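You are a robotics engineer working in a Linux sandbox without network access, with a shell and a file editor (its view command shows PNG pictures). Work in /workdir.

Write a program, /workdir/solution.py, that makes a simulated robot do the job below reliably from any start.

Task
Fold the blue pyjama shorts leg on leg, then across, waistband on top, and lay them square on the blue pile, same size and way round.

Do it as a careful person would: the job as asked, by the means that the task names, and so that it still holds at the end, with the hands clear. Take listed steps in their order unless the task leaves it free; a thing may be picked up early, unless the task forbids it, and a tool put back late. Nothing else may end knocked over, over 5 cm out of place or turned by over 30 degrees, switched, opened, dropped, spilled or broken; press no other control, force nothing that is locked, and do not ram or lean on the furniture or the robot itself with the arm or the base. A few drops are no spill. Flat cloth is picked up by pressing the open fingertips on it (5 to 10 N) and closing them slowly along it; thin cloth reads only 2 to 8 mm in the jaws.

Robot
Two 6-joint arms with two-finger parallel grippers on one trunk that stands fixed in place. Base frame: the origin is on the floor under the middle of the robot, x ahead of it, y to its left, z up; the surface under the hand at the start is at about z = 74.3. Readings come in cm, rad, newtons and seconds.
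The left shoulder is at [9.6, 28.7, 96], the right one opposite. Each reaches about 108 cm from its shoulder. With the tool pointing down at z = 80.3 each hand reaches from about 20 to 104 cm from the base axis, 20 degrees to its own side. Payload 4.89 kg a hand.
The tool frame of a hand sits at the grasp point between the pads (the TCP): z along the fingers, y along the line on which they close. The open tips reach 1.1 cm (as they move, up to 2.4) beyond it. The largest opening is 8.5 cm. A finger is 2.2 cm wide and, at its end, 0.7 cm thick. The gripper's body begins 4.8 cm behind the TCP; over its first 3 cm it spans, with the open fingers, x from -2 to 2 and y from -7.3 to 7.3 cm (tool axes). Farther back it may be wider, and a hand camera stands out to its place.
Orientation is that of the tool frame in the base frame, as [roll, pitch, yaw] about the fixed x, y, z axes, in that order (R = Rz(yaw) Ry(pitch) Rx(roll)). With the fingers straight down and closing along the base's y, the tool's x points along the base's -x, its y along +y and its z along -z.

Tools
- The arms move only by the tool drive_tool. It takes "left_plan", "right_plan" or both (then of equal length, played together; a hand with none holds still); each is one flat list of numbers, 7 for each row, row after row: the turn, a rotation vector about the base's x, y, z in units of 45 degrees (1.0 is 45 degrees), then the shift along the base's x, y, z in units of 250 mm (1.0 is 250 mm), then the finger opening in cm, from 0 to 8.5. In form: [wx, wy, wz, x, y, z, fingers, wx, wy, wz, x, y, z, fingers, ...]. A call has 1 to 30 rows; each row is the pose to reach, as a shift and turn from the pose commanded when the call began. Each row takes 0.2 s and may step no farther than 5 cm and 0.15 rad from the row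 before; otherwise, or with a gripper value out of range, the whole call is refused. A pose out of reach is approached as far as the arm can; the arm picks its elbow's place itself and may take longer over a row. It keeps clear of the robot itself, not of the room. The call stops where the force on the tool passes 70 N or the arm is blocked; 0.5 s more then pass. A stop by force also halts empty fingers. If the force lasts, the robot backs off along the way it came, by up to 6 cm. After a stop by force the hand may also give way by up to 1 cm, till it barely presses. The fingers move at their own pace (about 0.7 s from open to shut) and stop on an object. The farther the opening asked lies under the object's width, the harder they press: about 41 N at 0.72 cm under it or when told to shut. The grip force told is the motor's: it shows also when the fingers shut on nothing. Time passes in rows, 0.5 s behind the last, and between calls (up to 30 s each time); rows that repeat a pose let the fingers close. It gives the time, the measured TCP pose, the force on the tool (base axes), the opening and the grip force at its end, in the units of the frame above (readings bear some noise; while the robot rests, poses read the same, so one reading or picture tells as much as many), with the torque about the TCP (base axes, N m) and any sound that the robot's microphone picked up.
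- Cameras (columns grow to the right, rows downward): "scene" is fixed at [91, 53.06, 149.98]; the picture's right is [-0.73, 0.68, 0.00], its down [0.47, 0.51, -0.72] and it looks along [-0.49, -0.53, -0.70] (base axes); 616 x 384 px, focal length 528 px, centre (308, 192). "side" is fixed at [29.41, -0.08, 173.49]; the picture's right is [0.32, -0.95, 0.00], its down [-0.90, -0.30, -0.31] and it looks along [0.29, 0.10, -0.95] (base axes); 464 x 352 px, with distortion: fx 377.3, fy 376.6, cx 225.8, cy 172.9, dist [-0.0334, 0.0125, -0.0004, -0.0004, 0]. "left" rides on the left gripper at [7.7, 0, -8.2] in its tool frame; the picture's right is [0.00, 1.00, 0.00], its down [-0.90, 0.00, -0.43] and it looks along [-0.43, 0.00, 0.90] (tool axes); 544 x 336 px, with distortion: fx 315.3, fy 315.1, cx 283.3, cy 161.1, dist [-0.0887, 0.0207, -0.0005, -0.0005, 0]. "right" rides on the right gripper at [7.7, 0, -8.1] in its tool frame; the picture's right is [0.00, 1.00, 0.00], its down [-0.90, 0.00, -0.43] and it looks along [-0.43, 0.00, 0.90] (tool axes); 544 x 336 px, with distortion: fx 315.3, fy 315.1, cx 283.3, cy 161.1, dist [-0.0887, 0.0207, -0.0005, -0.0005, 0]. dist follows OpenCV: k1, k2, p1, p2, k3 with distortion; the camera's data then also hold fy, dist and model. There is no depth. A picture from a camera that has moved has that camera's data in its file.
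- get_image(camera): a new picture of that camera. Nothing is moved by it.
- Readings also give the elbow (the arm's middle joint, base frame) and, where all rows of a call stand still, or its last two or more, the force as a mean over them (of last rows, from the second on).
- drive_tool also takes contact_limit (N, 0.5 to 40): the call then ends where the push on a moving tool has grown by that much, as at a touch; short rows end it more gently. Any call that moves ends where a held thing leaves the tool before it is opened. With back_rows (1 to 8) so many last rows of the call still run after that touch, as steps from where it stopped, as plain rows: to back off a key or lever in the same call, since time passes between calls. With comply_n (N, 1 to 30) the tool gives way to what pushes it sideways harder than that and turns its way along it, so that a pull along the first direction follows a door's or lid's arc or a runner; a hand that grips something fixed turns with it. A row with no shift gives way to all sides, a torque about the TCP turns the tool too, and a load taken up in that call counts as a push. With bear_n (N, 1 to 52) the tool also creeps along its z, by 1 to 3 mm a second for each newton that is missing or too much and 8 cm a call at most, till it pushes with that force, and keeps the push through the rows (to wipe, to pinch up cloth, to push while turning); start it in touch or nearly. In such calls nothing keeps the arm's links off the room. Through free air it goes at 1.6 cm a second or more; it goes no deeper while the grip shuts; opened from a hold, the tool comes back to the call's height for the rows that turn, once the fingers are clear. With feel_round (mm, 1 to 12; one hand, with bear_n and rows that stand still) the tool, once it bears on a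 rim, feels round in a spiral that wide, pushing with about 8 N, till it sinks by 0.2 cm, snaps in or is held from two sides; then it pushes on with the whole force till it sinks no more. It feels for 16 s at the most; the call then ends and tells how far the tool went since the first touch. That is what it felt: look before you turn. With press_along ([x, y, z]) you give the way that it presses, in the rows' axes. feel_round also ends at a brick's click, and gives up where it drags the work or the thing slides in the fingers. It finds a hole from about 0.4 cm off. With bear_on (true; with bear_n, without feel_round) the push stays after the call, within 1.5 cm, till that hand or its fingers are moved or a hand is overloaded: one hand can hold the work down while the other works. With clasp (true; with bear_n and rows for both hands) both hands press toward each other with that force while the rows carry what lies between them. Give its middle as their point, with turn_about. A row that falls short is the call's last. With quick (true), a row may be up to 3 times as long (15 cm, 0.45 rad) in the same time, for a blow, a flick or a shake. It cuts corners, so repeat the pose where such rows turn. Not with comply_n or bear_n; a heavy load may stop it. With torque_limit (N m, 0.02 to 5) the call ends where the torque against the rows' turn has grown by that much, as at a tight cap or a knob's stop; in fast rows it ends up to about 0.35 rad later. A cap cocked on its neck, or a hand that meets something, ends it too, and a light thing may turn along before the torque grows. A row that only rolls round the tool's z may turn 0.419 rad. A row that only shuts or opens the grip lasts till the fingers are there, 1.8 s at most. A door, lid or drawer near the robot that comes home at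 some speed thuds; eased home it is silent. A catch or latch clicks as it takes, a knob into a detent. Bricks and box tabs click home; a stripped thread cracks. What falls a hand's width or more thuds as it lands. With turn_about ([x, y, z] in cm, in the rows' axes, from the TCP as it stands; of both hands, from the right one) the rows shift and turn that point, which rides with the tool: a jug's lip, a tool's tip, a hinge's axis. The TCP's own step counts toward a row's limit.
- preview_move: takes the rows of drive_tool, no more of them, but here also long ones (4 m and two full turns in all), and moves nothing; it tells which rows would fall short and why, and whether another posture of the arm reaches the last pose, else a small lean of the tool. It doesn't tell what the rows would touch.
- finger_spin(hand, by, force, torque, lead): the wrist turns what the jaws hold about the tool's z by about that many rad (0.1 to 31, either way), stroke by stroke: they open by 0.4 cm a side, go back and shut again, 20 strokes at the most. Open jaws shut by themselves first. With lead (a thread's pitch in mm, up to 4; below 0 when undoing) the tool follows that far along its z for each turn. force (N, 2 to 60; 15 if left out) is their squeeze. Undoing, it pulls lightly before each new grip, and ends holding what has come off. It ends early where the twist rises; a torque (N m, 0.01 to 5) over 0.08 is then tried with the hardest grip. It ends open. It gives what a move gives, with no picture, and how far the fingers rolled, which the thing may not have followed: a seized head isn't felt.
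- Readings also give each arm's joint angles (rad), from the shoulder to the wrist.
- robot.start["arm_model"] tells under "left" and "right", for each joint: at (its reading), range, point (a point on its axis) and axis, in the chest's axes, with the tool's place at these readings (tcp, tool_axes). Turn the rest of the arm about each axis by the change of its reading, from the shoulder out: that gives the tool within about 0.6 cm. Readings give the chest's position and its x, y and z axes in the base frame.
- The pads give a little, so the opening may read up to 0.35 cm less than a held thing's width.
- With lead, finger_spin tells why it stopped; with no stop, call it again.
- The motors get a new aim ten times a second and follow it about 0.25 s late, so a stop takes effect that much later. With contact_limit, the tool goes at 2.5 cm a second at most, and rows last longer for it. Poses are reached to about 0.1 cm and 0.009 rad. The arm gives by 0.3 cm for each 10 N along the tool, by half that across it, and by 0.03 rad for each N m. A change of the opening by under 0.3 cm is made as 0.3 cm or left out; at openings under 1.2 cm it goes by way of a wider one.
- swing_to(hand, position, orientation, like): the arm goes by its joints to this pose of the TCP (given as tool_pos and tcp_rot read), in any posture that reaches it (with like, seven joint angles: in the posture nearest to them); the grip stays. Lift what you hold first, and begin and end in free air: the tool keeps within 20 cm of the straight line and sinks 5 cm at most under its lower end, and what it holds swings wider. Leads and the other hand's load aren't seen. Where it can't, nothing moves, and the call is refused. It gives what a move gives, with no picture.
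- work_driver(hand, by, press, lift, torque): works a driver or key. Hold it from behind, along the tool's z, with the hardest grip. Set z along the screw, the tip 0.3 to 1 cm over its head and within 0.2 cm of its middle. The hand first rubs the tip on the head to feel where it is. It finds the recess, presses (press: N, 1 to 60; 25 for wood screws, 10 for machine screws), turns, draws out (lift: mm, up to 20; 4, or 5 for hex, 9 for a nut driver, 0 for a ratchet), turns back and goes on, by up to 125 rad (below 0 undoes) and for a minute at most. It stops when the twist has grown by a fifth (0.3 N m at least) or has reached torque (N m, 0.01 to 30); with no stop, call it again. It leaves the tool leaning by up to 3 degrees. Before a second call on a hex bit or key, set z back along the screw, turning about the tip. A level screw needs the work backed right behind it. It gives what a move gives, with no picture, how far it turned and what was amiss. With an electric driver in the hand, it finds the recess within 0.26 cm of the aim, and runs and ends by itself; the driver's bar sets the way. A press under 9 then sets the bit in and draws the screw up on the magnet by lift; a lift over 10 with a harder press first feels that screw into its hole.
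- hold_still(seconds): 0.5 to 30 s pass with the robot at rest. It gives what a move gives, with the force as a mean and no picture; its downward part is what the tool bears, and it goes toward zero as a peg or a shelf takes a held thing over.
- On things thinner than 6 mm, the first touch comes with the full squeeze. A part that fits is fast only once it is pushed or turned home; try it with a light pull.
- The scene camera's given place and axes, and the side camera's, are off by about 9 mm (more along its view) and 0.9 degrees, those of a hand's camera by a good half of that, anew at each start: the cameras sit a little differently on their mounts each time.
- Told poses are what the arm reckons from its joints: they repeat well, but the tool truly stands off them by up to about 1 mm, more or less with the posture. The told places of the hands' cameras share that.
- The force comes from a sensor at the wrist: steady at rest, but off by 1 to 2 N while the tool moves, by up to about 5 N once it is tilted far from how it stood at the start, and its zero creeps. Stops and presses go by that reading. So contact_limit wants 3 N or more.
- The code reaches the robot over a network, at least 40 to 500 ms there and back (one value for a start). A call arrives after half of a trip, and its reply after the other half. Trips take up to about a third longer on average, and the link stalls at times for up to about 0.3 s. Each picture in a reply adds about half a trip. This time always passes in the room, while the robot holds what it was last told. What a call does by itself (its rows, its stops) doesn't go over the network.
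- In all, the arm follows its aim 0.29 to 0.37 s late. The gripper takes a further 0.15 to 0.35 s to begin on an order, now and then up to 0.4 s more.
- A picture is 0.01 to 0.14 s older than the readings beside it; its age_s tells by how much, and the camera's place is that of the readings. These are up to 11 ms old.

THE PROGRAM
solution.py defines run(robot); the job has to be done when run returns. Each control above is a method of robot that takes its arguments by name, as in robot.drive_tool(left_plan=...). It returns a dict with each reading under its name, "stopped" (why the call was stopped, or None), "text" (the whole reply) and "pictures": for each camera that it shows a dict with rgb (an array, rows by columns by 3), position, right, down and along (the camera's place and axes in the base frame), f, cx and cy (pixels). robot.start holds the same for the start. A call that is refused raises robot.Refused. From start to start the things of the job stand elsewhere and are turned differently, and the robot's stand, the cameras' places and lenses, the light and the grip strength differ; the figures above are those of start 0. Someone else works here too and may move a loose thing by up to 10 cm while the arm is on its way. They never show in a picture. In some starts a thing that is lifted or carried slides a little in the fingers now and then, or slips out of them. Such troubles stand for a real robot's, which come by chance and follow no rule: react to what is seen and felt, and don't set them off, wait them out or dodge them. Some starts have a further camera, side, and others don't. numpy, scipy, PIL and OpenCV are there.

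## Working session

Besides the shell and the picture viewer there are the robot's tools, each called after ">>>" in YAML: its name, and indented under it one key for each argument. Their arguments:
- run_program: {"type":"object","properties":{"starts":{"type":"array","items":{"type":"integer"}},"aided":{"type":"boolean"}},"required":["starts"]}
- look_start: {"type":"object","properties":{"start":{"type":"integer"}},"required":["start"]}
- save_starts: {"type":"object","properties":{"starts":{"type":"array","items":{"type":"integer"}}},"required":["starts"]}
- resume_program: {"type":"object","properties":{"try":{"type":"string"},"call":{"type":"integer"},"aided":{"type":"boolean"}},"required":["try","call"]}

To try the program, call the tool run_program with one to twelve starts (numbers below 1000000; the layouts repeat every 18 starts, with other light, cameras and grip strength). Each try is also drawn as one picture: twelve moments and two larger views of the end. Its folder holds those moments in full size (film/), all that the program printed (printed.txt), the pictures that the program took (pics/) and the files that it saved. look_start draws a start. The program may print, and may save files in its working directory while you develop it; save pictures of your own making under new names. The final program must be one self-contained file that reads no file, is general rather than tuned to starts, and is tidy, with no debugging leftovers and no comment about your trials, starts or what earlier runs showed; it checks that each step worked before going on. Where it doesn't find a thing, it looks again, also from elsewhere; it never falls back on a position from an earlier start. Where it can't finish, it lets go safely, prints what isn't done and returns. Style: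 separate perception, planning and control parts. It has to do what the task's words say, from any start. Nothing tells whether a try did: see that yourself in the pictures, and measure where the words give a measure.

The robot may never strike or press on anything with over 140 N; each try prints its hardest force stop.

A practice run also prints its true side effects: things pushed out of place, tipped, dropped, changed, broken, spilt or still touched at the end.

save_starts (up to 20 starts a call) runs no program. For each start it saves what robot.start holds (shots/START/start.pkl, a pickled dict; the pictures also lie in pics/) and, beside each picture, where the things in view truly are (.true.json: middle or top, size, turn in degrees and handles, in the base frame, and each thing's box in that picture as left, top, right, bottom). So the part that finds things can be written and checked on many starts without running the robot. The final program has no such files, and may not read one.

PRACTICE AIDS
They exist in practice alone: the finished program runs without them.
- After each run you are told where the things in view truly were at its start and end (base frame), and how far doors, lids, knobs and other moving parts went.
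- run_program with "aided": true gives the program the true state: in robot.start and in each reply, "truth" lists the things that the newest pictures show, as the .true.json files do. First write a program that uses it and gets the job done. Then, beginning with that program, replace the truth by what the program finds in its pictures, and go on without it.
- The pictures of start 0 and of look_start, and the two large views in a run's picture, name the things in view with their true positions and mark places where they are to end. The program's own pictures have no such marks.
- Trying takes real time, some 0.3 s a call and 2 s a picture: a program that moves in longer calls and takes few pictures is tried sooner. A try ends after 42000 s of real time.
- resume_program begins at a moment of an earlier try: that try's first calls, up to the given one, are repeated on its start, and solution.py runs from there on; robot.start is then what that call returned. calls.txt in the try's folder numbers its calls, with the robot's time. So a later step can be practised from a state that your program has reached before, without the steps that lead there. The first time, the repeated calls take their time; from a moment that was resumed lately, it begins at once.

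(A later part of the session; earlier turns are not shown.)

```bash
cd /workdir/dev; cat src/1_model.py src/2_perception.py
```

```text
"""Fold the pyjama shorts leg on leg, then across, and lay them on the pile.

Lengths are in cm, angles in degrees, forces in newtons; places are in the base frame.
"""
from contextlib import suppress
from dataclasses import dataclass
from itertools import islice, product

import cv2
import numpy as np
from scipy.optimize import least_squares
from scipy.spatial import cKDTree
from scipy.spatial.transform import Rotation

HANDS = ("left", "right")
OTHER = {"left": "right", "right": "left"}
SIDE = {"left": 1, "right": -1}


class Setback(Exception):
    """A step did not have the effect that it should have had."""


class NotInView(Setback):
    """No picture shows what was looked for."""


# ======================================================================================
# Geometry, and models of the garment and the robot
# ======================================================================================

def unit(v):
    return v / np.linalg.norm(v, axis=-1, keepdims=True)


def distance(p, q):
    return np.linalg.norm(np.subtract(p, q), axis=-1)


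def toward(angle):
    return np.array([np.cos(np.radians(angle)), np.sin(np.radians(angle))])


def bearing(v):
    return np.degrees(np.arctan2(v[1], v[0]))


def wrap(angle, about=0.0):
    return (angle - about + 180) % 360 - 180 + about


@dataclass
class Frame:
    """A place and a heading on the table. Its axes are 'ahead' and 'left'."""
    origin: np.ndarray
    heading: float

    @property
    def axes(self):
        return np.array([toward(self.heading), toward(self.heading + 90)])

    def world(self, points):
        return self.origin + np.asarray(points) @ self.axes

    def local(self, points):
        return (points - self.origin) @ self.axes.T

    def moved(self, ahead, left=0.0, turn=0.0):
        return Frame(self.world((ahead, left)), self.heading + turn)

    def blend(self, other, share):
        return Frame(self.origin + share * (other.origin - self.origin),
                     self.heading + share * wrap(other.heading - self.heading))


def trace(polygon, spacing=0.2):
    """Evenly spaced points round a polygon."""
    return np.vstack([np.linspace(p, q, int(distance(p, q) / spacing) + 1, endpoint=False)
                      for p, q in zip(polygon, np.roll(polygon, -1, axis=0))])


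# The outline of folded shorts, from the corner where the waistband meets the lengthwise fold.
# 'Ahead' points from the cross fold to the waistband.
FOLDED = np.array([(0, 0), (-0.2, -19.1), (-4, -19.2), (-7.2, -21), (-7.1, -28.7), (-8.4, -30.3),
                   (-23.5, -29), (-27, -27.4), (-27.5, -25), (-26.6, 0.2)])
FOLDED_MIDDLE = (-13.5, -15.2)
FOLDED_WIDTH = 31.5
PILE_HEIGHT = 3.0
LENGTH = 47.0           # from the waistband to the hems
CROSS_FOLD = 26.0       # from the waistband
HEM_TO_HEM = 64.0       # between the hands, when they hold the outer hem corners taut

# A pose is an array: the point between the fingertips, the yaw (at 0 the camera is on the
# robot's side of the hand), the lean (where the fingers point, as a level vector in degrees)
# and the opening.
XY, Z, TIP, YAW, LEAN, GAP = slice(0, 2), 2, slice(0, 3), 3, slice(4, 6), 6
OPEN = 8.5
DOWN = np.diag([-1.0, 1.0, -1.0])
CAMERA = np.array([7.7, 0.0, -8.2])
ARM_BASE = {hand: np.array([6.0, 42.0 * SIDE[hand], 96.0]) for hand in HANDS}
UPPER_ARM, FOREARM, WRIST_OFFSET, WRIST_LINK, TOOL_LENGTH = 42.5, 39.2, 13.4, 10.0, 24.2


def pose(xy, z, yaw, lean=(0, 0), gap=0.0):
    return np.array([*xy, z, yaw, *lean, gap], float)


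def shifted(old, by=(0, 0), up=0.0, gap=None):
    return pose(old[XY] + by, old[Z] + up, old[YAW], old[LEAN], old[GAP] if gap is None else gap)


def tip_reach(gap):
    """How far the fingertips stand beyond the TCP; they swing on a parallel linkage."""
    return np.sqrt(5.7 ** 2 - (gap / 2 - 0.6) ** 2) - 3.3


def lean_matrix(lean):
    return Rotation.from_rotvec(lean @ [[0, -1, 0], [1, 0, 0]], degrees=True).as_matrix()


def tool_frame(poses):
    """TCP and tool axes of one pose or of many."""
    yaw = Rotation.from_rotvec(poses[..., YAW, None] * [0, 0, 1], degrees=True).as_matrix()
    axes = lean_matrix(poses[..., LEAN]) @ yaw @ DOWN
    return poses[..., TIP] - axes[..., 2] * tip_reach(poses[..., GAP, None]), axes


def arm_bearing(hand, xy):
    """Direction of the plane in which an arm bends when its wrist is over xy."""
    way = (xy - ARM_BASE[hand][XY]).T
    return bearing(way) + SIDE[hand] * np.degrees(np.arcsin(np.minimum(1, WRIST_OFFSET / np.hypot(*way))))


def pose_of_tool(hand, tcp, axes, gap):
    fingers = axes[:, 2]
    lean = toward(bearing(fingers)) * np.degrees(np.arccos(np.clip(-fingers[Z], -1, 1)))
    yaw = bearing(-(lean_matrix(lean).T @ axes)[:, 0])
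    tip = tcp + fingers * tip_reach(gap)
    return pose(tip[XY], tip[Z], wrap(yaw, arm_bearing(hand, tip[XY])), lean, gap)


class Posture:
    """An arm at a series of poses: its stretch, its wrist roll, and its body as balls."""

    def __init__(self, hand, poses):
        tcp, axes = tool_frame(np.atleast_2d(poses))
        base, fingers, up = ARM_BASE[hand], axes[..., 2], np.array([0.0, 0.0, 1.0])
        wrist = tcp - TOOL_LENGTH * fingers
        out = np.c_[toward(arm_bearing(hand, wrist[:, XY])).T, np.zeros(len(wrist))]
        outboard = SIDE[hand] * np.cross(up, out)
        link = SIDE[hand] * unit(np.cross(fingers, outboard))
        knuckle = wrist - WRIST_LINK * link
        cuff = knuckle + WRIST_OFFSET * outboard
        self.stretch = distance(cuff, base)
        self.roll = np.degrees(np.arctan2((link * axes[..., 1]).sum(1), -(link * axes[..., 0]).sum(1)))
        bend = (UPPER_ARM ** 2 + self.stretch ** 2 - FOREARM ** 2) / (2 * UPPER_ARM * self.stretch)
        rise = np.arcsin((cuff - base)[:, Z] / self.stretch) + np.arccos(np.clip(bend, -1, 1))
        elbow = base + UPPER_ARM * (np.cos(rise)[:, None] * out + np.sin(rise)[:, None] * up)
        camera = tcp + axes @ CAMERA
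        links = [(base - WRIST_OFFSET * outboard, elbow - WRIST_OFFSET * outboard, 6.0, 9),
                 (elbow - (WRIST_OFFSET + 2) * outboard, elbow, 6.6, 4),
                 (elbow, cuff, 5.0, 9),
                 (cuff + 2 * outboard, knuckle, 4.5, 4),
                 (knuckle - 2 * link, wrist, 4.5, 4),
                 (wrist - 2 * fingers, tcp - 9 * fingers, 4.5, 5),
                 (tcp + axes @ [0, -5, -6], tcp + axes @ [0, 5, -6], 2.5, 4),
                 (camera, camera - 2 * fingers, 3.0, 2)]
        self.balls = np.concatenate([np.linspace(p, q, n, axis=1) for p, q, _, n in links], axis=1)
        self.radii = np.concatenate([np.full(n, radius) for _, _, radius, n in links])


# ======================================================================================
# Perception
# ======================================================================================

def disc(radius):
    return cv2.getStructuringElement(cv2.MORPH_ELLIPSE, (2 * radius + 1, 2 * radius + 1))


def grid(low, high, cell):
    x, y = np.meshgrid(np.arange(low[0], high[0], cell), np.arange(low[1], high[1], cell),
                       indexing="ij")
    return np.dstack([x, y])


class View:
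    """A picture from a hand camera: where it shows cloth, and where the robot is in the way."""

    def __init__(self, picture, hand, poses, mount):
        self.lens = np.array([[picture["f"], 0, picture["cx"]],
                              [0, picture.get("fy", picture["f"]), picture["cy"]], [0, 0, 1]], float)
        self.distortion = np.array(picture.get("dist", np.zeros(5)), float)
        self.told_eye = np.array(picture["position"], float)
        self.told_axes = np.column_stack([picture[k] for k in ("right", "down", "along")])
        self.correct(mount)
        self.hand = hand
        rgb = cv2.GaussianBlur(picture["rgb"].astype(np.float32), (0, 0), 0.8)
        pale = rgb[rgb[..., 0] >= np.percentile(rgb[..., 0], 90)]
        self.rgb = rgb / np.median(pale, axis=0)
        red, blue = self.rgb[..., 0], self.rgb[..., 2]
        self.cloth = cv2.morphologyEx(np.uint8(blue - red > 0.16 * (blue + red + 0.05)),
                                      cv2.MORPH_OPEN, disc(1))
        self.clear = self._clear_of_robot(hand, poses, doubt=0.4 if mount.any() else 0.8)

    def correct(self, mount):
        """Allow for the camera's shift and turn on its mount."""
        self.eye = self.told_eye + self.told_axes @ mount[:3]
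        self.axes = self.told_axes @ Rotation.from_rotvec(mount[3:], degrees=True).as_matrix()

    def _clear_of_robot(self, hand, poses, doubt):
        clear = np.zeros_like(self.cloth)
        clear[2:-2, 2:-2] = 1
        tcp, axes = tool_frame(poses[hand])
        gap = poses[hand][GAP]
        for side in (1, -1):
            finger = [(x, side * (gap / 2 + y), z)
                      for z, half, thick in ((tip_reach(gap) + doubt, 1.1, 1.0), (-5, 1.8, 3.2))
                      for x in (-half - doubt, half + doubt) for y in (-doubt, thick + doubt)]
            pixels = self.project(tcp + finger @ axes.T)
            cv2.fillConvexPoly(clear, cv2.convexHull(pixels.astype(np.int32)), 0)
        arm = Posture(OTHER[hand], poses[OTHER[hand]])
        shell = unit(np.array([d for d in product((-1.0, 0, 1), repeat=3) if any(d)]))
        for ball, radius in zip(arm.balls[0], arm.radii + 1):
            if (ball - self.eye) @ self.axes[:, 2] > radius + 3:
                pixels = self.project(ball + radius * shell)
                cv2.fillConvexPoly(clear, cv2.convexHull(pixels.astype(np.int32)), 0)
        return clear

    def project(self, points):
        seen = (points - self.eye) @ self.axes
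        x, y = np.moveaxis(np.clip(seen[..., :2] / np.maximum(seen[..., 2:], 1e-3), -2, 2), -1, 0)
        k1, k2, p1, p2, k3 = self.distortion
        r = x * x + y * y
        gain = 1 + r * (k1 + r * (k2 + r * k3))
        bent = np.stack([x * gain + 2 * p1 * x * y + p2 * (r + 2 * x * x),
                         y * gain + 2 * p2 * x * y + p1 * (r + 2 * y * y)], axis=-1)
        return bent * self.lens.diagonal()[:2] + self.lens[:2, 2]

    def sample(self, image, places, z):
        """The image's values at a grid of places on the level z."""
        pixels = self.project(np.dstack([places, np.full(places.shape[:2], z)]))
        return cv2.remap(np.float32(image), np.float32(pixels), None, cv2.INTER_LINEAR)

    def edge_rays(self):
        """Rays in the camera's axes to the visible edges of cloth."""
        edge = self.cloth - cv2.erode(self.cloth, disc(1))
        rows, columns = np.nonzero(edge & cv2.erode(self.clear, disc(2)))
        if len(rows) < 50:
            return np.empty((0, 3))
        flat = cv2.undistortPoints(np.float64(np.c_[columns, rows])[:, None], self.lens, self.distortion)
        return np.c_[flat[:, 0], np.ones(len(flat))]

    def locate(self, rays, z):
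        rays = rays @ self.axes.T
        return self.eye[XY] + rays[:, XY] * (z - self.eye[Z]) / rays[:, Z, None]


def estimate_mount(groups, z):
    """A camera's error on its mount. The views of a group share their eye, so they must agree."""
    groups = [[(view, view.edge_rays()) for view in group] for group in groups]
    pairs = [(a, b) for group in groups for a, b in product(group, group)
             if a is not b and len(a[1]) and len(b[1])]
    mount = np.zeros(6)

    def misfit(trial, matches):
        errors = [trial / 0.5]
        for view, rays, other, other_rays, normals in matches:
            view.correct(trial)
            other.correct(trial)
            errors.append(3 * ((view.locate(rays, z) - other.locate(other_rays, z)) * normals).sum(1))
        return np.concatenate(errors)

    for gate in (2.5, 1.5, 0.8, 0.4, 0.25):
        matches = []
        for (view, rays), (other, other_rays) in pairs:
            view.correct(mount)
            other.correct(mount)
            points, edge = view.locate(rays[::4], z), other.locate(other_rays, z)
            gaps, near = cKDTree(edge).query(points, k=12)
            shared = other.sample(other.clear, points[None], z)[0] > 0.9
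            good = shared & (gaps[:, 0] < gate)
            if good.sum() < 0.4 * shared.sum() - 5:
                raise Setback("the pictures for the calibration disagree")
            spread = edge[near[good]] - edge[near[good]].mean(1, keepdims=True)
            normals = np.linalg.eigh(spread.transpose(0, 2, 1) @ spread)[1][..., 0]
            matches.append((view, rays[::4][good], other, other_rays[near[good, 0]], normals))
        mount = least_squares(misfit, mount, args=(matches,)).x
    return mount


@dataclass
class Corner:
    tip: np.ndarray
    inward: float       # bearing of the bisector
    angle: float        # between the two edges

    def inset(self, depth):
        return self.tip + depth * toward(self.inward)


@dataclass
class Patch:
    """A connected piece of cloth as seen from above."""
    points: np.ndarray  # fill it, one to a cell
    edge: np.ndarray    # those on its visible outline
    whole: bool         # no part of the outline is hidden
    CELL = 0.2

    @property
    def area(self):
        return len(self.points) * self.CELL ** 2

    @property
    def middle(self):
        return self.points.mean(0)

    def corner(self, outward, near=None, within=14):
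        """The corner that stands out farthest along a bearing."""
        points = self.points if near is None else self.points[distance(self.points, near) < within]
        if len(points) == 0:
            raise Setback("the corner is not where it was")
        for _ in range(2):
            extent = points @ toward(outward)
            tip = points[(extent > extent.max() - 0.3) & (distance(points, points[extent.argmax()]) < 2)].mean(0)
            around = self.points[distance(self.points, tip) < 6]
            outward = bearing(tip - around.mean(0))
            points = around[distance(around, tip) < 3]
        return Corner(tip, wrap(outward + 180), 360 * len(around) * self.CELL ** 2 / (np.pi * 6 ** 2))

    def corner_again(self, old):
        """A corner that was seen before; it is sought farther afield if it has left its place."""
        corner = self.corner(old.inward + 180, old.tip, within=4 + distance(self.points, old.tip).min())
        if distance(corner.tip, old.tip) < 3 and corner.angle < 200:
            return corner
        return self.corner(old.inward + 180, old.tip)

    def sharp_corner(self, outward):
        """A corner along a bearing; where a plain edge faces that way, one of its ends."""
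        return min((self.corner(outward + turn) for turn in (0, 20, -20, 40, -40)),
                   key=lambda corner: max(corner.angle, 135))


def find_patches(views, z, middle, radius, without=None):
    """The pieces of cloth round a place, largest first; a polygon may be left out."""
    low = np.asarray(middle) - radius
    places = grid(low, low + 2 * np.asarray(radius), Patch.CELL)
    votes, weights = np.zeros(places.shape[:2]), np.zeros(places.shape[:2])
    for view in views:
        cloth, clear = np.moveaxis(view.sample(np.dstack([view.cloth, view.clear]), places, z), -1, 0)
        slant = distance(places, view.eye[XY]) / (view.eye[Z] - z)
        weight = (clear > 0.99) / (0.1 + slant ** 2) ** 2
        votes += weight * cloth
        weights += weight
    mask = np.uint8(votes > weights / 2)
    if without is not None:
        cv2.fillPoly(mask, [np.int32((without - low)[:, ::-1] / Patch.CELL)], 0)
    mask = cv2.morphologyEx(mask, cv2.MORPH_OPEN, disc(1))
    hidden = cv2.dilate(np.uint8(weights == 0), disc(2), borderType=cv2.BORDER_CONSTANT, borderValue=1)
    patches = []
    for contour in cv2.findContours(mask, cv2.RETR_EXTERNAL, cv2.CHAIN_APPROX_NONE)[0]:
        if cv2.contourArea(contour) * Patch.CELL ** 2 > 20:
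            inside = cv2.drawContours(np.zeros_like(mask), [contour], 0, 1, cv2.FILLED) & mask
            rim = contour[:, 0, 1], contour[:, 0, 0]
            seen = hidden[rim] == 0
            patches.append(Patch(places[inside > 0], places[rim][seen], seen.mean() > 0.98))
    return sorted(patches, key=lambda patch: -patch.area)


def fit_outline(outline, patch, headings=range(0, 360, 30)):
    """The frame that lays a model outline best on a patch, and the mean gap that remains."""
    model, edge = trace(outline, 0.7), cKDTree(patch.edge)
    fits = []
    for heading in headings:
        frame = Frame(np.zeros(2), heading)
        frame.origin = patch.middle - frame.world(model.mean(0))
        for scale in np.geomspace(6, 0.5, 30):
            gaps, near = edge.query(frame.world(model))
            weight = 1 / (1 + (gaps / scale) ** 2)
            centre, target = (np.average(p, axis=0, weights=weight) for p in (model, patch.edge[near]))
            m = (weight * (model - centre).T) @ (patch.edge[near] - target)
            frame = Frame(np.zeros(2), bearing([m[0, 0] + m[1, 1], m[0, 1] - m[1, 0]]))
            frame.origin = target - frame.world(centre)
        fits.append((frame, np.minimum(gaps, 3).mean()))
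    return min(fits, key=lambda fit: fit[1])


def find_pile(views, z, near):
    """The frame of the pile's outline, or None if no patch near that place has it."""
    fits = [fit_outline(FOLDED, patch) for patch in find_patches(views, z, near, (32, 32)) if patch.area > 500]
    log("pilefit", [fit[1] for fit in fits])
    return next((frame for frame, misfit in fits if misfit < 0.8), None)


def find_pinch_spots(shorts, front, offset):
    """Places well inside a heap and beyond the table's front edge, from one side of the heap to its middle."""
    depth = np.minimum(cKDTree(shorts.edge).query(shorts.points)[0], front.local(shorts.points)[:, 0] - 2)
    inner = shorts.points[depth >= min(2, depth.max())]
    return inner[cKDTree(inner).query(shorts.middle + np.outer((1, 0.7, 0), offset))[1]]


def find_wide_corners(shorts, heading):
    """Two corners of shorts that lie stretched along a diagonal: the apex ahead, and the end far from it."""
    corners = {hand: shorts.corner(heading + 100 * SIDE[hand]) for hand in HANDS}
    apex = shorts.corner(heading)
    corners[min(HANDS, key=lambda hand: distance(corners[hand].tip, apex.tip))] = apex
    return corners


def find_outer_hems(shorts, heading):
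    return {hand: shorts.corner(heading + 125 * SIDE[hand]) for hand in HANDS}


def find_waist_corners(shorts, heading):
    """The ends of a straight edge ahead that is as long as the waistband, or None."""
    outline = cKDTree(shorts.edge)
    for turn in (0, 15, -15, 30, -30):
        near = shorts.middle + 15 * toward(heading + turn)
        corners = {hand: shorts.corner(heading + turn + 22 * SIDE[hand], near, within=26) for hand in HANDS}
        left, right = corners.values()
        if (33 < distance(left.tip, right.tip) < 42 and max(left.angle, right.angle) < 145
                and outline.query(np.linspace(left.tip, right.tip))[0].max() < 3):
            return corners
    return None


def find_waistband(shorts, heading):
    """The frame at the top of the open shorts' line of symmetry, or None if no waistband lies there."""
    outline, best, axis = cKDTree(shorts.edge), 0.8, None
    for turn in np.arange(-36, 37, 1.5):
        frame = Frame(shorts.middle, heading + turn)
        edge = frame.local(shorts.edge[::3])
        band, hips, rim = (edge[edge[:, 0] > edge[:, 0].max() - depth] for depth in (3.5, 8, 12))
        if np.ptp(band[:, 1]) < 27 or not 33 < np.ptp(hips[:, 1]) < 48:
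            continue
        for left in (rim[:, 1].min() + rim[:, 1].max()) / 2 + np.arange(-1.5, 1.6, 0.25):
            misfit = np.minimum(outline.query(frame.world(rim * (1, -1) + (0, 2 * left)))[0], 1.5).mean()
            if misfit < best:
                best, axis = misfit, frame.moved(0, left)
    if not axis:
        return None
    along, across = axis.local(shorts.points).T
    return axis.moved(along[np.abs(across) < 3].max())


def find_inner_hems(shorts, waist):
    """The inner corners of the parted legs' hems, or None unless both stand out below the crotch."""
    along, across = waist.local(shorts.points).T
    crotch = along[np.abs(across) < 2].min()
    corners = {}
    for hand in HANDS:
        side = SIDE[hand] * across
        depth = np.where((side > 4) & (side < 24), crotch - along - 0.15 * (side - 15), 0)
        corners[hand] = shorts.corner(waist.heading + 180, shorts.points[depth.argmax()], within=3)
        log("inner", depth.max(), waist.local(corners[hand].tip), wrap(corners[hand].inward - waist.heading), corners[hand].angle)
        if waist.local(corners[hand].tip)[0] > crotch - 2.5 or corners[hand].angle > 155:
            return None
    return corners


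def find_joined_hems(shorts, joint):
    """The frame between those corners, or None unless they lie side by side round a frame."""
    local, tips = joint.local(shorts.points), []
    for side in (1, -1):
        near = local[(side * local[:, 1] > 0) & (np.abs(local).max(1) < 8)]
        if len(near) == 0:
            return None
        tips.append(near[(near @ (1, 0.5 * side)).argmin()])
    left, right = tips
    log("# tips", left.round(1), right.round(1))
    if abs(left[0] - right[0]) > 3.5 or left[1] - right[1] > 7:
        return None
    return joint.moved(max(left[0], right[0]), (left[1] + right[1]) / 2)


def find_long_fold(shorts, heading):
    """The frame at the waist end of the fold, or None unless the shorts lie neatly leg on leg."""
    top, bottom = (shorts.corner(heading + turn).tip for turn in (45, 135))
    fold = Frame(top, bearing(top - bottom))
    along, across = fold.local(shorts.points).T
    log("# halved", round(shorts.area), distance(top, bottom).round(1))
    if not (1070 < shorts.area < 1340 and 42 < distance(top, bottom) < 51):
        return None
    hollow = -min(across[np.abs(along + way) < 1].max() for way in range(3, 40, 3))
    log("#", hollow.round(1), np.ptp(across[along > -4]).round(1), np.ptp(across).round(1))
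    return fold if hollow < 1.5 and 16.5 < np.ptp(across[along > -4]) < 23 and 25 < np.ptp(across) < 30 else None


def lies_square(stack, pile):
    """Whether the outline of pile and shorts together is still that of the pile."""
    outline = pile.local(stack.edge)
    beyond = np.r_[outline.max(0) - FOLDED.max(0), FOLDED.min(0) - outline.min(0)]
    log("# beyond", beyond.round(1))
    return np.abs(beyond).max() < 2.8


def find_table_edges(views, z, inside):
    """The table's front edge as a frame that points across the table, and the table's depth."""
    places = grid((5, inside[1] - 50), (150, inside[1] + 50), 0.5)
    front, back = [], []
    for view in views:
        usable = view.clear & (1 - cv2.dilate(view.cloth, disc(14)))
        shade, seen = np.moveaxis(view.sample(np.dstack([view.rgb[..., 2], usable]), places, z), -1, 0)
        step = np.abs(np.log((shade[4:] + 0.02) / (shade[:-4] + 0.02))) > 0.2
        step &= (seen[4:] > 0.99) & (seen[:-4] > 0.99)
        for column in range(places.shape[1]):
            hits = places[2:-2, column][step[:, column]]
            front.extend(hits[hits[:, 0] < inside[0]][-1:] - [1, 0])
            back.extend(hits[hits[:, 0] > inside[0]][:1] + [1, 0])
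    if min(len(front), len(back)) < 60:
        raise Setback("the table's edges are not in view")

    def best_line(points, heading):
        offsets = np.sort(np.array(points) @ toward(heading))
        counts = np.searchsorted(offsets, offsets + 1.5) - np.arange(len(offsets))
        return counts.max(), heading, offsets[counts.argmax() + counts.max() // 2]

    _, heading, offset = max(best_line(front, heading) for heading in np.arange(-30, 30, 0.5))
    return Frame(offset * toward(heading), heading), best_line(back, heading)[2] - offset


def find_plants(views, z, front, depth):
    """Places on the table above which every view that covers them shows leaves."""
    places = front.world(grid((0, -110), (depth, 130), 1.0))
    free = np.zeros(places.shape[:2], bool)
    leafy = {hand: free.copy() for hand in HANDS}
    for view in views:
        red, green, blue = np.moveaxis(cv2.blur(view.rgb, (5, 5)), -1, 0)
        leaves = np.uint8((green > 1.25 * blue) & (green > red) & (blue < 0.3))
        leaves = cv2.dilate(cv2.morphologyEx(leaves, cv2.MORPH_OPEN, disc(1)), disc(6))
        hit, seen = np.moveaxis(view.sample(np.dstack([leaves, view.clear]), places, z + 20), -1, 0)
        leafy[view.hand] |= (seen > 0.99) & (hit > 0.5)
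        free |= (seen > 0.99) & (hit < 0.5)
    return places[leafy["left"] & leafy["right"] & ~free]
```

```bash
cd /workdir/dev; cat src/3_planning.py src/4_control.py
```

```text
# ======================================================================================
# Planning
# ======================================================================================

MIN_STRETCH, MAX_STRETCH, FULL_STRETCH = 17.0, 79.0, 81.9
MAX_ROLL = 168.0
PLANT_HEIGHT = 53.0
SWING_ROWS = 5


def interpolate(start, moves, step):
    """Rows of poses for each hand that takes part, through a series of moves."""
    hands = [hand for hand in HANDS if any(hand in move for move in moves)]
    rows = {hand: [start[hand]] for hand in hands}
    for move in moves:
        legs = {hand: (rows[hand][-1], move.get(hand, rows[hand][-1])) for hand in hands}
        count = 1
        for a, b in legs.values():
            turn = np.linalg.norm((b - a)[YAW:GAP])
            travel = distance(tool_frame(a)[0], tool_frame(b)[0])
            count = max(count, int(np.ceil(max(travel / step, turn / 7.5))))
        for hand, (a, b) in legs.items():
            rows[hand].extend(np.linspace(a, b, count + 1)[1:])
    return {hand: np.array(poses[1:]) for hand, poses in rows.items()}


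def eased(start, poses):
    """Rows averaged over about one swing of hanging cloth, so that they don't set it swinging."""
    padded = np.vstack([[start] * (SWING_ROWS - 1), poses, [poses[-1]] * (SWING_ROWS - 1)])
    return np.lib.stride_tricks.sliding_window_view(padded, SWING_ROWS, axis=0).mean(-1)


def within_reach(hand, wanted, limit=MAX_STRETCH):
    """The pose, with the fingers leant from or to the shoulder as far as the reach demands."""
    leans = sorted(range(-50, 81, 2), key=abs)
    options = np.tile(wanted, (len(leans), 1))
    options[:, LEAN] += np.outer(leans, unit(wanted[XY] - ARM_BASE[hand][XY]))
    stretch = Posture(hand, options).stretch
    return options[np.abs(stretch - np.clip(stretch, MIN_STRETCH + 5, limit)).argmin()]


def at_ease(hand, wanted):
    """The pose with the wrist drawn a little toward its own shoulder."""
    return within_reach(hand, pose(wanted[XY], wanted[Z], wanted[YAW],
                                   15 * unit(wanted[XY] - ARM_BASE[hand][XY]), wanted[GAP]))


def viewpoint(xy, z, yaw, tilt, lean=(0, 0)):
    """The pose that has the camera at a place, looking `tilt` ahead of straight down."""
    aimed = pose(xy, z, yaw, (tilt - 25.6) * toward(yaw) + lean, OPEN)
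    tcp, axes = tool_frame(aimed)
    aimed[TIP] += aimed[TIP] - (tcp + axes @ CAMERA)
    return aimed


def drawn_in(hand, poses, limit=MAX_STRETCH):
    """The poses, moved together toward the shoulder until all are in reach."""
    poses = np.array(poses)
    while Posture(hand, poses).stretch.max() > limit:
        poses[..., XY] += unit(ARM_BASE[hand][XY] - np.atleast_2d(poses)[0, XY])
    return poses


def plan_overview(z, apart):
    """Moves that show the cameras the table from its front edge to its far left corner."""
    return [{hand: viewpoint((46, SIDE[hand] * apart / 2), z + 63, yaw, tilt) for hand, yaw in zip(HANDS, yaws)}
            for yaws, tilt in (((38, 58), 64), ((0, 0), 38), ((0, 0), 5))]


def plan_calibration(targets, z):
    """Groups of moves; within a group each camera turns about its own eye, above its target."""
    groups = []
    for height, aims in ((38, ((-85, 25), (-85, 0), (85, 0), (85, 25))), (25, ((85, 0), (-85, 0)))):
        poses = {}
        for hand, xy in targets.items():
            out = arm_bearing(hand, xy)
            poses[hand] = drawn_in(hand, [viewpoint(xy, z + height, out + yaw, 10, lean * toward(out))
                                          for yaw, lean in aims])
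        groups.append([dict(zip(poses, both)) for both in zip(*poses.values())])
    return groups


@dataclass
class Table:
    """The room that there is to work in."""
    z: float
    front: Frame            # on the front edge, level with the left end of the pile
    depth: float
    plants: np.ndarray

    def margin(self, start, moves):
        """The least room (cm) left by a series of moves: to the reach, the other arm and the room."""
        rows = interpolate(start, [{**start, **moves[0]}, *moves[1:]], 6)
        left, right = arms = [Posture(hand, rows[hand]) for hand in HANDS]
        apart = distance(left.balls[:, :, None], right.balls[:, None]) - left.radii[:, None] - right.radii
        margins = [apart.min() - 3]
        for arm in arms:
            margins += [FULL_STRETCH - arm.stretch.max(), arm.stretch.min() - MIN_STRETCH,
                        (MAX_ROLL - np.abs(arm.roll).max()) / 5,
                        (arm.balls[..., Z] - arm.radii).min() - self.z - 0.5,
                        self.depth - 2 - (self.front.local(arm.balls[..., XY])[..., 0] + arm.radii).max()]
            if len(self.plants):
                beside = cKDTree(self.plants).query(arm.balls[..., XY])[0] - 2
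                over = arm.balls[..., Z] - self.z - PLANT_HEIGHT
                margins.append((np.hypot(beside.clip(0), over.clip(0)) - arm.radii).min())
        return min(margins)

    def choose(self, start, options):
        """The first series of moves that has room."""
        needed = min(0, self.margin(start, [start]) - 0.2)
        for moves in options:
            if self.margin(start, moves) >= needed:
                return moves
        raise Setback("the arms have no room for the next move")

    def route(self, start, move):
        """The move, made with both hands together, or else with one after the other."""
        return self.choose(start, [[move], *([{hand: move[hand]}, move] for hand in move)])

    def at(self, hand, a, b, height, yaw, gap=0.0, lean=0.0):
        """A pose `a` beyond the front edge and `b` left of the pile, leant as the reach demands."""
        xy = self.front.world((a, b))
        return within_reach(hand, pose(xy, self.z + height, self.front.heading + yaw,
                                       lean * unit(xy - ARM_BASE[hand][XY]), gap))

    def aside(self, hand):
        """Where an idle hand waits."""
        return self.at(hand, *{"left": (12, 58), "right": (20, -20)}[hand], 27, 0, OPEN)

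    def above(self, hand, place, height):
        """A pose from which a hand's camera looks down on a place."""
        wanted = viewpoint(place.world((-0.25 * height, 0)), self.z + height, place.heading, 22)
        return within_reach(hand, drawn_in(hand, wanted, MAX_STRETCH + 6))


def place_workspace(table):
    """The front middle of the free room beside the pile, where both hands reach."""
    ahead = np.clip(37 - table.front.origin[0], 3, 12)
    for left in range(34, 21, -1):
        near = table.front.moved(ahead, left)
        if distance(near.world((2, 18)), ARM_BASE["right"][XY]) < 96:
            break
    return near


def grasp_options(wanted, most_twist):
    """Pairs of a hover and the pinches under it, those first that are least leant and turned."""
    changes = sorted(product((0, 180), range(50, -51, -10), range(-most_twist, most_twist + 1, 15)),
                     key=lambda change: np.abs(change) @ (0.15, 1, 1.5))
    options = []
    for hand, p in wanted.items():
        yaws = [wrap(p[YAW] + flip + twist, arm_bearing(hand, p[XY])) for flip, _, twist in changes]
        poses = np.array([pose(p[XY], p[Z] + 0.02 * abs(lean), yaw, lean * toward(yaw), p[GAP])
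                          for yaw, (_, lean, _) in zip(yaws, changes)])
        arm = Posture(hand, poses)
        usable = np.flatnonzero((arm.stretch < MAX_STRETCH + 1) & (np.abs(arm.roll) < MAX_ROLL - 10))
        options.append([(rank, poses[rank]) for rank in usable[:16]])
    for ranked in sorted(product(*options), key=lambda ranked: sum(rank for rank, _ in ranked)):
        grasps = {hand: p for hand, (_, p) in zip(wanted, ranked)}
        yield [{hand: within_reach(hand, shifted(p, up=12, gap=OPEN)) for hand, p in grasps.items()}, grasps]


def plan_grasps(table, start, wanted, most_twist=75):
    return table.choose(start, grasp_options(wanted, most_twist))


# Ways for open fingers to leave the cloth, as steps of (outward, upward).
SLIDE_OFF = ((1.5, 0.3), (3, 1), (3.5, 4), (3, 9))
LIFT_OFF = ((2.5, 4), (8, 9))


def plan_leaving(poses, ways, path=SLIDE_OFF):
    """Moves that draw hands off the cloth, each along its bearing."""
    moves = [{hand: within_reach(hand, shifted(poses[hand], out * toward(way), up)) for hand, way in ways.items()}
             for out, up in path]
    return [*moves[:-1], {hand: at_ease(hand, p) for hand, p in moves[-1].items()}]


def plan_line(table, middle, span, height, yaw=35, lean=0, like=None):
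    """Both hands level, on either side of a frame; turned inward by `yaw`, or else as in the poses `like`."""
    return {hand: within_reach(hand, pose(middle.world((0, SIDE[hand] * span / 2)), table.z + height,
                                          like[hand][YAW] if like else middle.heading - SIDE[hand] * yaw,
                                          lean * middle.axes[0]))
            for hand in HANDS}


# Ways to draw cloth that hangs from the left hand on to the table, as steps of (leftward, height, yaw).
SHORT_TRAIL = ((-10, 60, 0), (-5, 42, 0), (38, 17, -30))
LONG_TRAIL = ((-16, 66, 0), (44, 24, -30))
# Where to pinch a heap, from its middle (ahead, left), and the way that suits it. Attempts take them in turn.
HANGS = (((4, 6), SHORT_TRAIL), ((0, -9), LONG_TRAIL), ((-14, -5), LONG_TRAIL), ((14, 0), LONG_TRAIL))

# Held by both hems, the shorts are drawn on to the table toward the robot. The hands back up
# as the insides of the legs touch down, so that these open out.
# Each entry: way drawn, height, slack between the hands.
OPEN_LAY = ((0, 52, 10), (1, 48, 10), (17, 40.5, 10), (25, 30, 9), (33, 21, 4.5),
            (34, 15.5, 4.5), (28, 9, 3.5), (26, 5.5, 3), (32.5, 4.5, 4.5))


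def beyond_reach(start):
    """How far the beginning of the open lay is out of the arms' reach."""
    return max(distance(start.world((0, 27 * SIDE[hand])), ARM_BASE[hand][XY]) for hand in HANDS) - 100.5


def plan_open_lay(table, start, taut=HEM_TO_HEM):
    return [plan_line(table, start.moved(-max(way, 1.2 * beyond_reach(start))), taut - slack, height,
                      50, max(0, height - 24)) for way, height, slack in OPEN_LAY]


def place_open_lay(table, pile):
    """Where to begin laying the shorts open: clear of pile and plants, with the hems in easy reach."""
    pile_edge = cKDTree(pile.world(trace(FOLDED, 1)))
    best = max(3, 32 - table.front.world((0, 35))[0])
    places = sorted(product(range(0, 15), range(26, 42), range(-14, 7, 4)),
                    key=lambda p: p[0] + 0.2 * abs(p[1] - 34) + 0.25 * abs(p[2] + 2))
    for short, b, turn in places:
        hems = table.front.moved(best - short, b, turn)
        start = hems.moved(57)
        low = start.world([(-way, -28) for way in range(20, 50, 3)])
        if (pile_edge.query(low)[0].min() < 3 or beyond_reach(start) > 4
                or distance(hems.world((4, 0)), ARM_BASE["right"][XY]) > 97
                or (distance(table.plants[:, None], start.world([(0, 30), (-6, 30)])) < 2).any()):
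            continue
        moves = plan_open_lay(table, start)
        if table.margin(moves[0], moves) >= 0:
            return start
    raise Setback("there is no room to lay the shorts open")


# Cloth that hangs between the hands is drawn on to the table away from the robot, or toward it.
# Each entry: way back from the far end of the free room, height.
LAY_AWAY = ((13, 20), (30, 50), (53, 51), (52, 48), (35, 36), (5, 4))
LAY_TOWARD = ((25, 52), (5, 51), (6, 47), (54, 4.5))


def plan_laying(table, start, far_end, span, path):
    last_way = table.front.local(far_end.world([(0, -28), (0, 28)]))[:, 0].min() - 6
    path = *path[:-1], (min(path[-1][0], last_way), path[-1][1])
    return table.choose(start, ([plan_line(table, far_end.moved(-max(way, short), -right * way), span, height,
                                           lean=25 + steeper * height, like=like) for way, height in path]
                                for like, right, short, steeper
                                in product((start, None), (0, 0.1, 0.2), (0, 9), (0, -0.5, 0.5))))


def place_joint(table, waist):
    """Where the hems are to meet: on the centre line if may be, but on the table and in reach."""
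    for turn in range(0, 15, 2):
        line = waist.moved(0, 0, turn)
        joint = line.moved(max(-LENGTH, 1.5 - table.front.local(waist.origin)[0]))
        if distance(joint.world((2, 0)), ARM_BASE["right"][XY]) < 94:
            break
    return joint


# The way of the hems' inner corners to their joint. Each entry: share of the way that is left,
# distance from the centre line, height, and how far the hand is turned and leant out of the other's way.
JOINING = ((1, 14, 14, 10), (0.4, 9, 12, 25), (0.06, 5, 7, 32))


def plan_joining(table, start, joint, gap):
    """Moves that bring the inner corners of the hems, one in each hand, together at a frame."""
    def hand_at(hand, share, apart, height, turn):
        xy = joint.world((share * joint.local(start[hand][XY])[0], SIDE[hand] * apart))
        yaw = joint.heading + 180 * round((start[hand][YAW] - joint.heading) / 180) + SIDE[hand] * turn
        return within_reach(hand, pose(xy, table.z + height, yaw, -SIDE[hand] * turn * joint.axes[1]))

    return [{hand: hand_at(hand, *stage) for hand in HANDS} for stage in (*JOINING, (0, gap / 2, 1.8, 35))]


# Held by their centre line, the shorts are swung to the right, then drawn on to the table to the left.
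# Each entry: the line's place (ahead, left, turn), the heights of its waist end and its hem end,
# and how far the fingers trail.
HALVING = (((0, -20, 12), (35, 27), 0), ((-1, -38, 28), (25, 28), 0), ((-2, -27, 5), (19.5, 18.5), 0.3),
           ((0, -4, 0), (3, 3), 1), ((0, 0, 0), (1.2, 1.2), 1))


def plan_halving(table, grasps, span, end, lean):
    """Moves from two pinches on the centre line, that at the waist first, till the line lies along `end`."""
    waist, hem = (p[XY] for p in grasps.values())
    line = Frame((waist + hem) / 2, bearing(waist - hem))

    def hands_at(frame, heights, trail, length=span):
        half = np.sqrt(length ** 2 - np.ptp(heights) ** 2) / 2
        return {hand: within_reach(hand, pose(frame.world((way * half, 0)), table.z + height,
                                              frame.heading + 180 * round((p[YAW] - line.heading) / 180),
                                              (lean - trail * (lean / 2 + 30)) * frame.axes[1]))
                for (hand, p), way, height in zip(grasps.items(), (1, -1), heights)}

    return [hands_at(line.moved(0, -4), (22, 20), 0, min(span, distance(waist, hem) - 1)),
            *(hands_at(end.moved(*place), heights, trail) for place, heights, trail in HALVING)]


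def place_halving(table, grasps, span):
    """Where to lay the halved shorts, and how far to lean the fingers so that the arms pass each other."""
    waist, hem = (p[XY] for p in grasps.values())
    for turn, left, lean in product((0, 10, 20, 30, -10), (-2, -4, 2, 6), (0, 20, 40, 60)):
        foot = Frame(hem, bearing(waist - hem)).moved(0, left, turn)
        overhang = -table.front.local(foot.world([(-7, 0), (-8, -23)]))[:, 0].min()
        end = foot.moved(max(0, overhang) + span / 2)
        moves = plan_halving(table, grasps, span, end, lean)
        if table.margin(grasps, moves + plan_leaving(moves[-1], dict.fromkeys(HANDS, end.heading + 90))) >= 0:
            return end, lean
    raise Setback("there is no room to fold leg on leg")


def plan_centre_grasps(table, start, *ends):
    """The way to the frames at the waist and the hems, the pinches there, and where to lay their line."""
    for most_twist, hands in product((0, 15), (HANDS, HANDS[::-1])):
        wanted = {hand: pose(end.origin, table.z + 0.2, end.heading, gap=OPEN) for hand, end in zip(hands, ends)}
        options = (moves for moves in grasp_options(wanted, most_twist) if table.margin(moves[0], moves) >= 0)
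        for hover, grasps in islice(options, 4):
            with suppress(Setback):
                return table.route(start, hover), grasps, place_halving(table, grasps, LENGTH - 8)
    raise Setback("the hands do not reach both ends of the centre line")


def place_cross_fold(shorts, long_fold):
    """The middle of the line to fold across, set so that the shorts come out as wide as the pile."""
    frame = min((long_fold.moved(0, 0, -skew) for skew in np.arange(2, 7.1, 0.5)),
                key=lambda option: abs(np.ptp(option.local(shorts.edge)[:, 1]) - FOLDED_WIDTH))
    along, across = frame.local(shorts.points).T
    return frame.moved(along[np.abs(across + 8) < 1].max() - CROSS_FOLD, (across.min() + across.max()) / 2)


def plan_cross_grasps(table, start, shorts, fold):
    along, across = fold.local(shorts.points).T
    across = across[np.abs(along) < 1.5]
    ends = {"left": across.max() - 2.1, "right": across.min() + 3.4}
    return plan_grasps(table, start, {hand: pose(fold.world((0, end)), table.z + 0.4, fold.heading - 90 * SIDE[hand],
                                                 gap=OPEN) for hand, end in ends.items()}, most_twist=15)


def plan_stacking(table, grasps, fold, pile):
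    """Moves that carry the shorts by the cross fold to the pile's far edge, and moves that lay them down.

    They are laid toward the robot without dragging, which would shift the pile. Where the left arm falls
    short of the far edge, its hand keeps to the left and low, so that the cloth slants on to the pile.
    """
    edge = pile.moved(0, FOLDED_MIDDLE[1])

    def hands_at(frame, height, lean, slant=0):
        return {hand: within_reach(hand, pose(frame.world(fold.local(p[XY])),
                                              table.z + PILE_HEIGHT + height - 1.2 * SIDE[hand] * slant,
                                              p[YAW] + wrap(frame.heading - fold.heading),
                                              (lean, -7 * SIDE[hand]) @ frame.axes), FULL_STRETCH - 1.5)
                for hand, p in grasps.items()}

    def path(far, first, lean):
        slant = np.clip((1 - far) / 5, 0, 1.2)
        top, touch, rest = (edge.moved(ahead + 1.4 * share, 3.3 * share, 7 * share)
                            for ahead, share in ((far, slant), (min(0, far - 1), 0.8 * slant), (-9, 0.5 * slant)))
        moves = [*(hands_at(fold.blend(top, share), 27, 40 * share, slant) for share in np.linspace(first, 1, 5)),
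                 hands_at(top, 22.5, 40, slant), hands_at(touch, 19.5, 40, slant), hands_at(rest, 16.5, 40),
                 hands_at(edge.moved(-22.5 - slant), 3.5, lean), hands_at(edge.moved(-24 - slant), 1.6, lean)]
        return moves + plan_leaving(moves[-1], dict.fromkeys(HANDS, pile.heading + 180))

    options = product((4, 2, *np.arange(0, -7, -0.5)), (0, 0.3), (35, 25, 10, -5))
    moves = table.choose(grasps, (path(*option) for option in options))
    return moves[:5], moves[5:10]


# Where folded shorts tend to stand up, in the pile's frame: waistband, hems and cross fold.
PATS = ((-2, -14), (-11, -24.5), (-25, -21), (-25, -8))


# ======================================================================================
# Control
# ======================================================================================

GIVE = 0.03     # cm that the arm yields for each newton along the tool
EMPTY = 0.05    # shut jaws that read less hold nothing


class Arms:
    """Drives the hands through poses, and reads their senses."""

    def __init__(self, robot):
        self.robot = robot
        self.reading = robot.start
        self.gap = {hand: OPEN for hand in HANDS}
        self.mount = {hand: np.zeros(6) for hand in HANDS}
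        self.holding = set()

    def _tool(self, hand):
        return (np.array(self.reading[f"{hand}_tool_pos"], float),
                Rotation.from_euler("xyz", self.reading[f"{hand}_tcp_rot"]).as_matrix())

    @property
    def poses(self):
        return {hand: pose_of_tool(hand, *self._tool(hand), self.gap[hand]) for hand in HANDS}

    @property
    def span(self):
        return distance(*(p[TIP] for p in self.poses.values()))

    def push(self, hand):
        return self.reading[f"{hand}_contact_force"][Z]

    def thickness(self, hand):
        return self.reading[f"{hand}_opening"]

    def look(self, hand):
        picture = self.robot.get_image(camera=hand)["pictures"][hand]
        return View(picture, hand, self.poses, self.mount[hand])

    def _drive(self, rows, **options):
        plans = {}
        for hand, poses in rows.items():
            (tcp, axes), (tcps, all_axes) = self._tool(hand), tool_frame(poses)
            turns = Rotation.from_matrix(all_axes @ axes.T).as_rotvec(degrees=True)
            plans[f"{hand}_plan"] = np.c_[turns / 45, (tcps - tcp) / 25, poses[:, GAP]].ravel().tolist()
        try:
            self.reading = self.robot.drive_tool(**plans, **options)
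        except self.robot.Refused as refusal:
            raise Setback(f"a move was refused: {refusal}") from refusal
        self.gap.update({hand: poses[-1, GAP] for hand, poses in rows.items()})

    def check_grips(self):
        for hand in sorted(self.holding):
            if self.thickness(hand) < EMPTY:
                raise Setback(f"there is no cloth in the {hand} hand")

    def move(self, *moves, step=4.5):
        """Pass through the moves (poses by hand), and make sure that the hands arrive."""
        rows = interpolate(self.poses, moves, step)
        count = len(next(iter(rows.values())))
        wide_turn = any(np.ptp(poses[:, YAW:GAP], axis=0).sum() > 165 for poses in rows.values())
        carrying = count > 1 and self.holding & set(rows)
        for part in np.array_split(np.arange(count), np.ceil(count / (20 if wide_turn else 26))):
            self._drive({hand: eased(self.poses[hand], poses[part]) if carrying else poses[part]
                         for hand, poses in rows.items()})
            self.check_grips()
            misses = np.max([distance(poses[part, TIP], self.poses[hand][TIP]) for hand, poses in rows.items()], 0)
            stop = self.reading["stopped"] or ""
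            if "left the tool" in stop:     # cloth fell from a hand that was not meant to hold it
                rest = range(part[misses.argmin()], count)
                self.move(*({hand: poses[row] for hand, poses in rows.items()} for row in rest))
                return
            if misses[-1] > 1.5:
                raise Setback(f"a hand did not arrive {stop}")

    def feel(self, move, force=3.5):
        """Move slowly until something resists."""
        self._drive({hand: poses[:30] for hand, poses in interpolate(self.poses, [move], 0.5).items()},
                    contact_limit=force)

    def press(self, targets, force, clearance):
        """Set the fingertips down near these poses and press with a force; returns the surfaces' heights."""
        self.move({hand: shifted(p, up=clearance + 3) for hand, p in targets.items()},
                  {hand: shifted(p, up=clearance) for hand, p in targets.items()}, step=3.5)
        rest = {hand: self.push(hand) for hand in targets}
        if max(rest.values()) > 12:
            raise Setback("something is in the way of the fingers")
        if clearance < 2.5:
            self.move(targets, step=0.7)
        for attempt in range(10):
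            pushes = {hand: self.push(hand) - rest[hand] for hand in targets}
            amiss = {hand: push - force for hand, push in pushes.items() if abs(push - force) > 0.3 * force}
            if not amiss:
                return {hand: self.poses[hand][Z] + GIVE * push for hand, push in pushes.items()}
            if clearance >= 2.5 and attempt % 3 == 0 and max(pushes.values()) < 1.5:
                self.feel({hand: shifted(p, up=-clearance) for hand, p in targets.items()})
            else:
                self.move({hand: shifted(self.poses[hand], up=1.2 * GIVE * excess)
                           for hand, excess in amiss.items()})
        raise Setback("the fingertips found nothing to press on")

    def pinch(self, grasps, force=6.5, clearance=2.0):
        """Press the open fingertips on the cloth and close them along it; returns the hands that missed."""
        self.press(grasps, force, clearance)
        pressed = {hand: self.poses[hand] for hand in grasps}
        rows = {hand: np.array([shifted(p, gap=gap) for gap in np.linspace(p[GAP], 1.6, 6)])
                for hand, p in pressed.items()}
        for poses in rows.values():
            poses[-1, Z] += GIVE * (force - 3)
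            poses[::2, YAW] += 0.8      # rows that only close the fingers would wait for them
        self._drive(rows)
        self.reading = self.robot.drive_tool(**{f"{hand}_plan": [0.0] * 7 for hand in grasps})
        self.gap.update(dict.fromkeys(grasps, 0.0))
        missed = [hand for hand in grasps if self.thickness(hand) < EMPTY]
        self.holding |= set(grasps) - set(missed)
        if missed:
            self.move({hand: shifted(self.poses[hand], up=4) for hand in missed})
        return missed

    def tighten(self, longest, slack):
        """Draw the hands apart until the cloth between them is taut, then ease it."""
        left, right = self.poses.values()
        way = unit(left[XY] - right[XY])

        def apart(by):
            return {hand: shifted(p, SIDE[hand] * way * by / 2) for hand, p in self.poses.items()}

        for _ in range(4):
            self.feel(apart(longest - self.span), force=3)
            self.check_grips()
            pull = -sum(SIDE[hand] * way @ self.reading[f"{hand}_contact_force"][XY] for hand in HANDS) / 2
            if pull > 1.3 or self.span > longest - 0.5:
                break
        self.move(apart(-slack))

    def release(self, ways, gap=4.0, path=SLIDE_OFF):
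        """Open the fingers a little, and draw them off the cloth along these bearings."""
        self.holding -= set(ways)
        self.move({hand: shifted(self.poses[hand], gap=gap) for hand in ways})
        with suppress(Setback):     # the cloth is free even if one arm holds up the other
            self.move(*plan_leaving(self.poses, ways, path))
```

```bash
cd /workdir/dev; cat tail.py e16.py e18.py mk.py; ls ../runs | tail -15
```

```text
# ---- dev wrapper
import pickle, time, traceback, inspect, builtins
def log(*a):
    with open("log.txt", "a") as f: builtins.print(*a, file=f)
np.set_printoptions(precision=2, suppress=True, linewidth=200)
class Spy:
    def __init__(s, robot): s.r = robot; s.start = robot.start; s.Refused = robot.Refused; s.n = 0; s.t0 = time.time(); s.truth = None; s.job = None; s.tag = ""; s.note(robot.start)
    def where(s): return "/".join(f.function for f in inspect.stack(0)[::-1] if f.filename == inspect.stack(0)[0].filename and f.function not in ("run", "where", "_drive", "drive_tool", "get_image", "look", "go", "<module>"))
    def note(s, r):
        for t in r.get("truth") or []:
            if "lies_open" in t: s.truth = t
    def drive_tool(s, **kw):
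        r = s.r.drive_tool(**kw); s.n += 1
        n = len(kw.get("left_plan", kw.get("right_plan"))) // 7
        log(f"{s.n} t={r['t']:.0f} {s.tag}:{s.where()} n={n}", *(f"| {h[0]} {np.array(r[h+'_tool_pos'])} F{np.array(r[h+'_contact_force'])} w{r[h+'_opening']} g{r[h+'_gripper_force']}" for h in HANDS if h + "_plan" in kw), "STOP " + r["stopped"][:70] if r["stopped"] else "")
        with open("text.txt", "a") as f: f.write(f"--- {s.n}\n{r['text']}\n")
        return r
    def get_image(s, camera):
        r = s.r.get_image(camera=camera); s.n += 1; s.note(r); j = s.job
        d = dict(r, where=s.where(), poses=j.arms.poses, mount=j.arms.mount.get(camera))
        pickle.dump(d, open(f"r{s.n:03d}_{camera}_{s.tag or s.where().split('/')[-1]}.pkl", "wb")); return r
    def __getattr__(s, k): s.n += 1; return getattr(s.r, k)
def run(robot):
    spy = Spy(robot)
    try: go(spy)
    except Exception as e: log(traceback.format_exc()); builtins.print(repr(e)[:200])
    log("real", time.time() - spy.t0)
class Enough(Exception): pass
LIMIT = 380
def go(spy):
    j = spy.job = Job(spy); arms = j.arms
    def hook(name, tag):
        old = getattr(j, name)
        def new(*a):
            if name in ("take_hems", "open_heap") and arms.reading["t"] > LIMIT: raise Enough
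            before, spy.tag = spy.tag, tag; r = old(*a)
            if name == "survey": log(j.table.z, j.table.front, j.table.depth, len(j.table.plants), j.table.plants.mean(0), j.pile)
            spy.tag = before
            return r
        setattr(j, name, new)
    for name, tag in dict(survey="survey", spread="pick", take_hems="pick", take_trailing_end="trail", open_heap="wide", lay_open="open", lay_down="legs", join_legs="join", fold_leg_on_leg="halve", fold_on_to_pile="cross", inspect_pile="end").items(): hook(name, tag)
    j.do()
    log("# DONE", spy.truth and round(spy.truth["top_z"] - j.table.z, 1))
class Enough(Exception): pass
LIMIT = 720
def go(spy):
    global JOINING
    j = spy.job = Job(spy); arms = j.arms; state = dict(forced=False)
    k = int(np.argmin(abs(np.array(SIG) - spy.start["pictures"]["scene"]["position"][0])))
    log("variant", int(k % 4 > 0))
    if k % 4: JOINING = ((0.8, 15, 8, 10), (0.3, 11, 7, 25), (0.06, 5, 4.5, 32))
    def hook(name, tag):
        old = getattr(j, name)
        def new(*a):
            if name in ("spread", "take_hems", "open_heap") and arms.reading["t"] > LIMIT: raise Enough
            before, spy.tag = spy.tag, tag; r = old(*a)
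            if name == "survey": log(j.table.z, j.table.front, j.table.depth, len(j.table.plants), j.table.plants.mean(0), j.pile)
            if name == "inspect_pile":
                log("# DONE", round(spy.truth["top_z"] - j.table.z, 1))
                if arms.reading["t"] < 420: state["forced"] = True; raise Setback("FORCED")
            if name == "join_legs" and state["forced"]: log("# RECOVERED"); raise Enough
            spy.tag = before
            return r
        setattr(j, name, new)
    for name, tag in dict(survey="survey", spread="pick", take_hems="pick", take_trailing_end="trail", open_heap="wide", lay_open="open", lay_down="legs", join_legs="join", fold_leg_on_leg="halve", fold_on_to_pile="cross", inspect_pile="end").items(): hook(name, tag)
    j.do()
# mk.py exp.py starts... -> solution.py
import sys,glob,pickle
sig=[float(pickle.load(open(f'/workdir/shots/{s}/start.pkl','rb'))['pictures']['scene']['position'][0]) for s in sys.argv[2:]]
src=''.join(open(f).read() for f in sorted(glob.glob('/workdir/dev/src/[1-5]*.py')))
open('/workdir/solution.py','w').write(src+open('/workdir/dev/tail.py').read()+f'SIG={sig}\nSTARTS={list(map(int,sys.argv[2:]))}\n'+open('/workdir/dev/'+sys.argv[1]).read())
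036_start1024
036_start1025
036_start6
038_start1026
038_start1027
038_start1029
038_start1030
038_start1031
038_start1032
038_start1034
038_start1038
038_start1039
038_start1040
038_start1042
038_start1043
```

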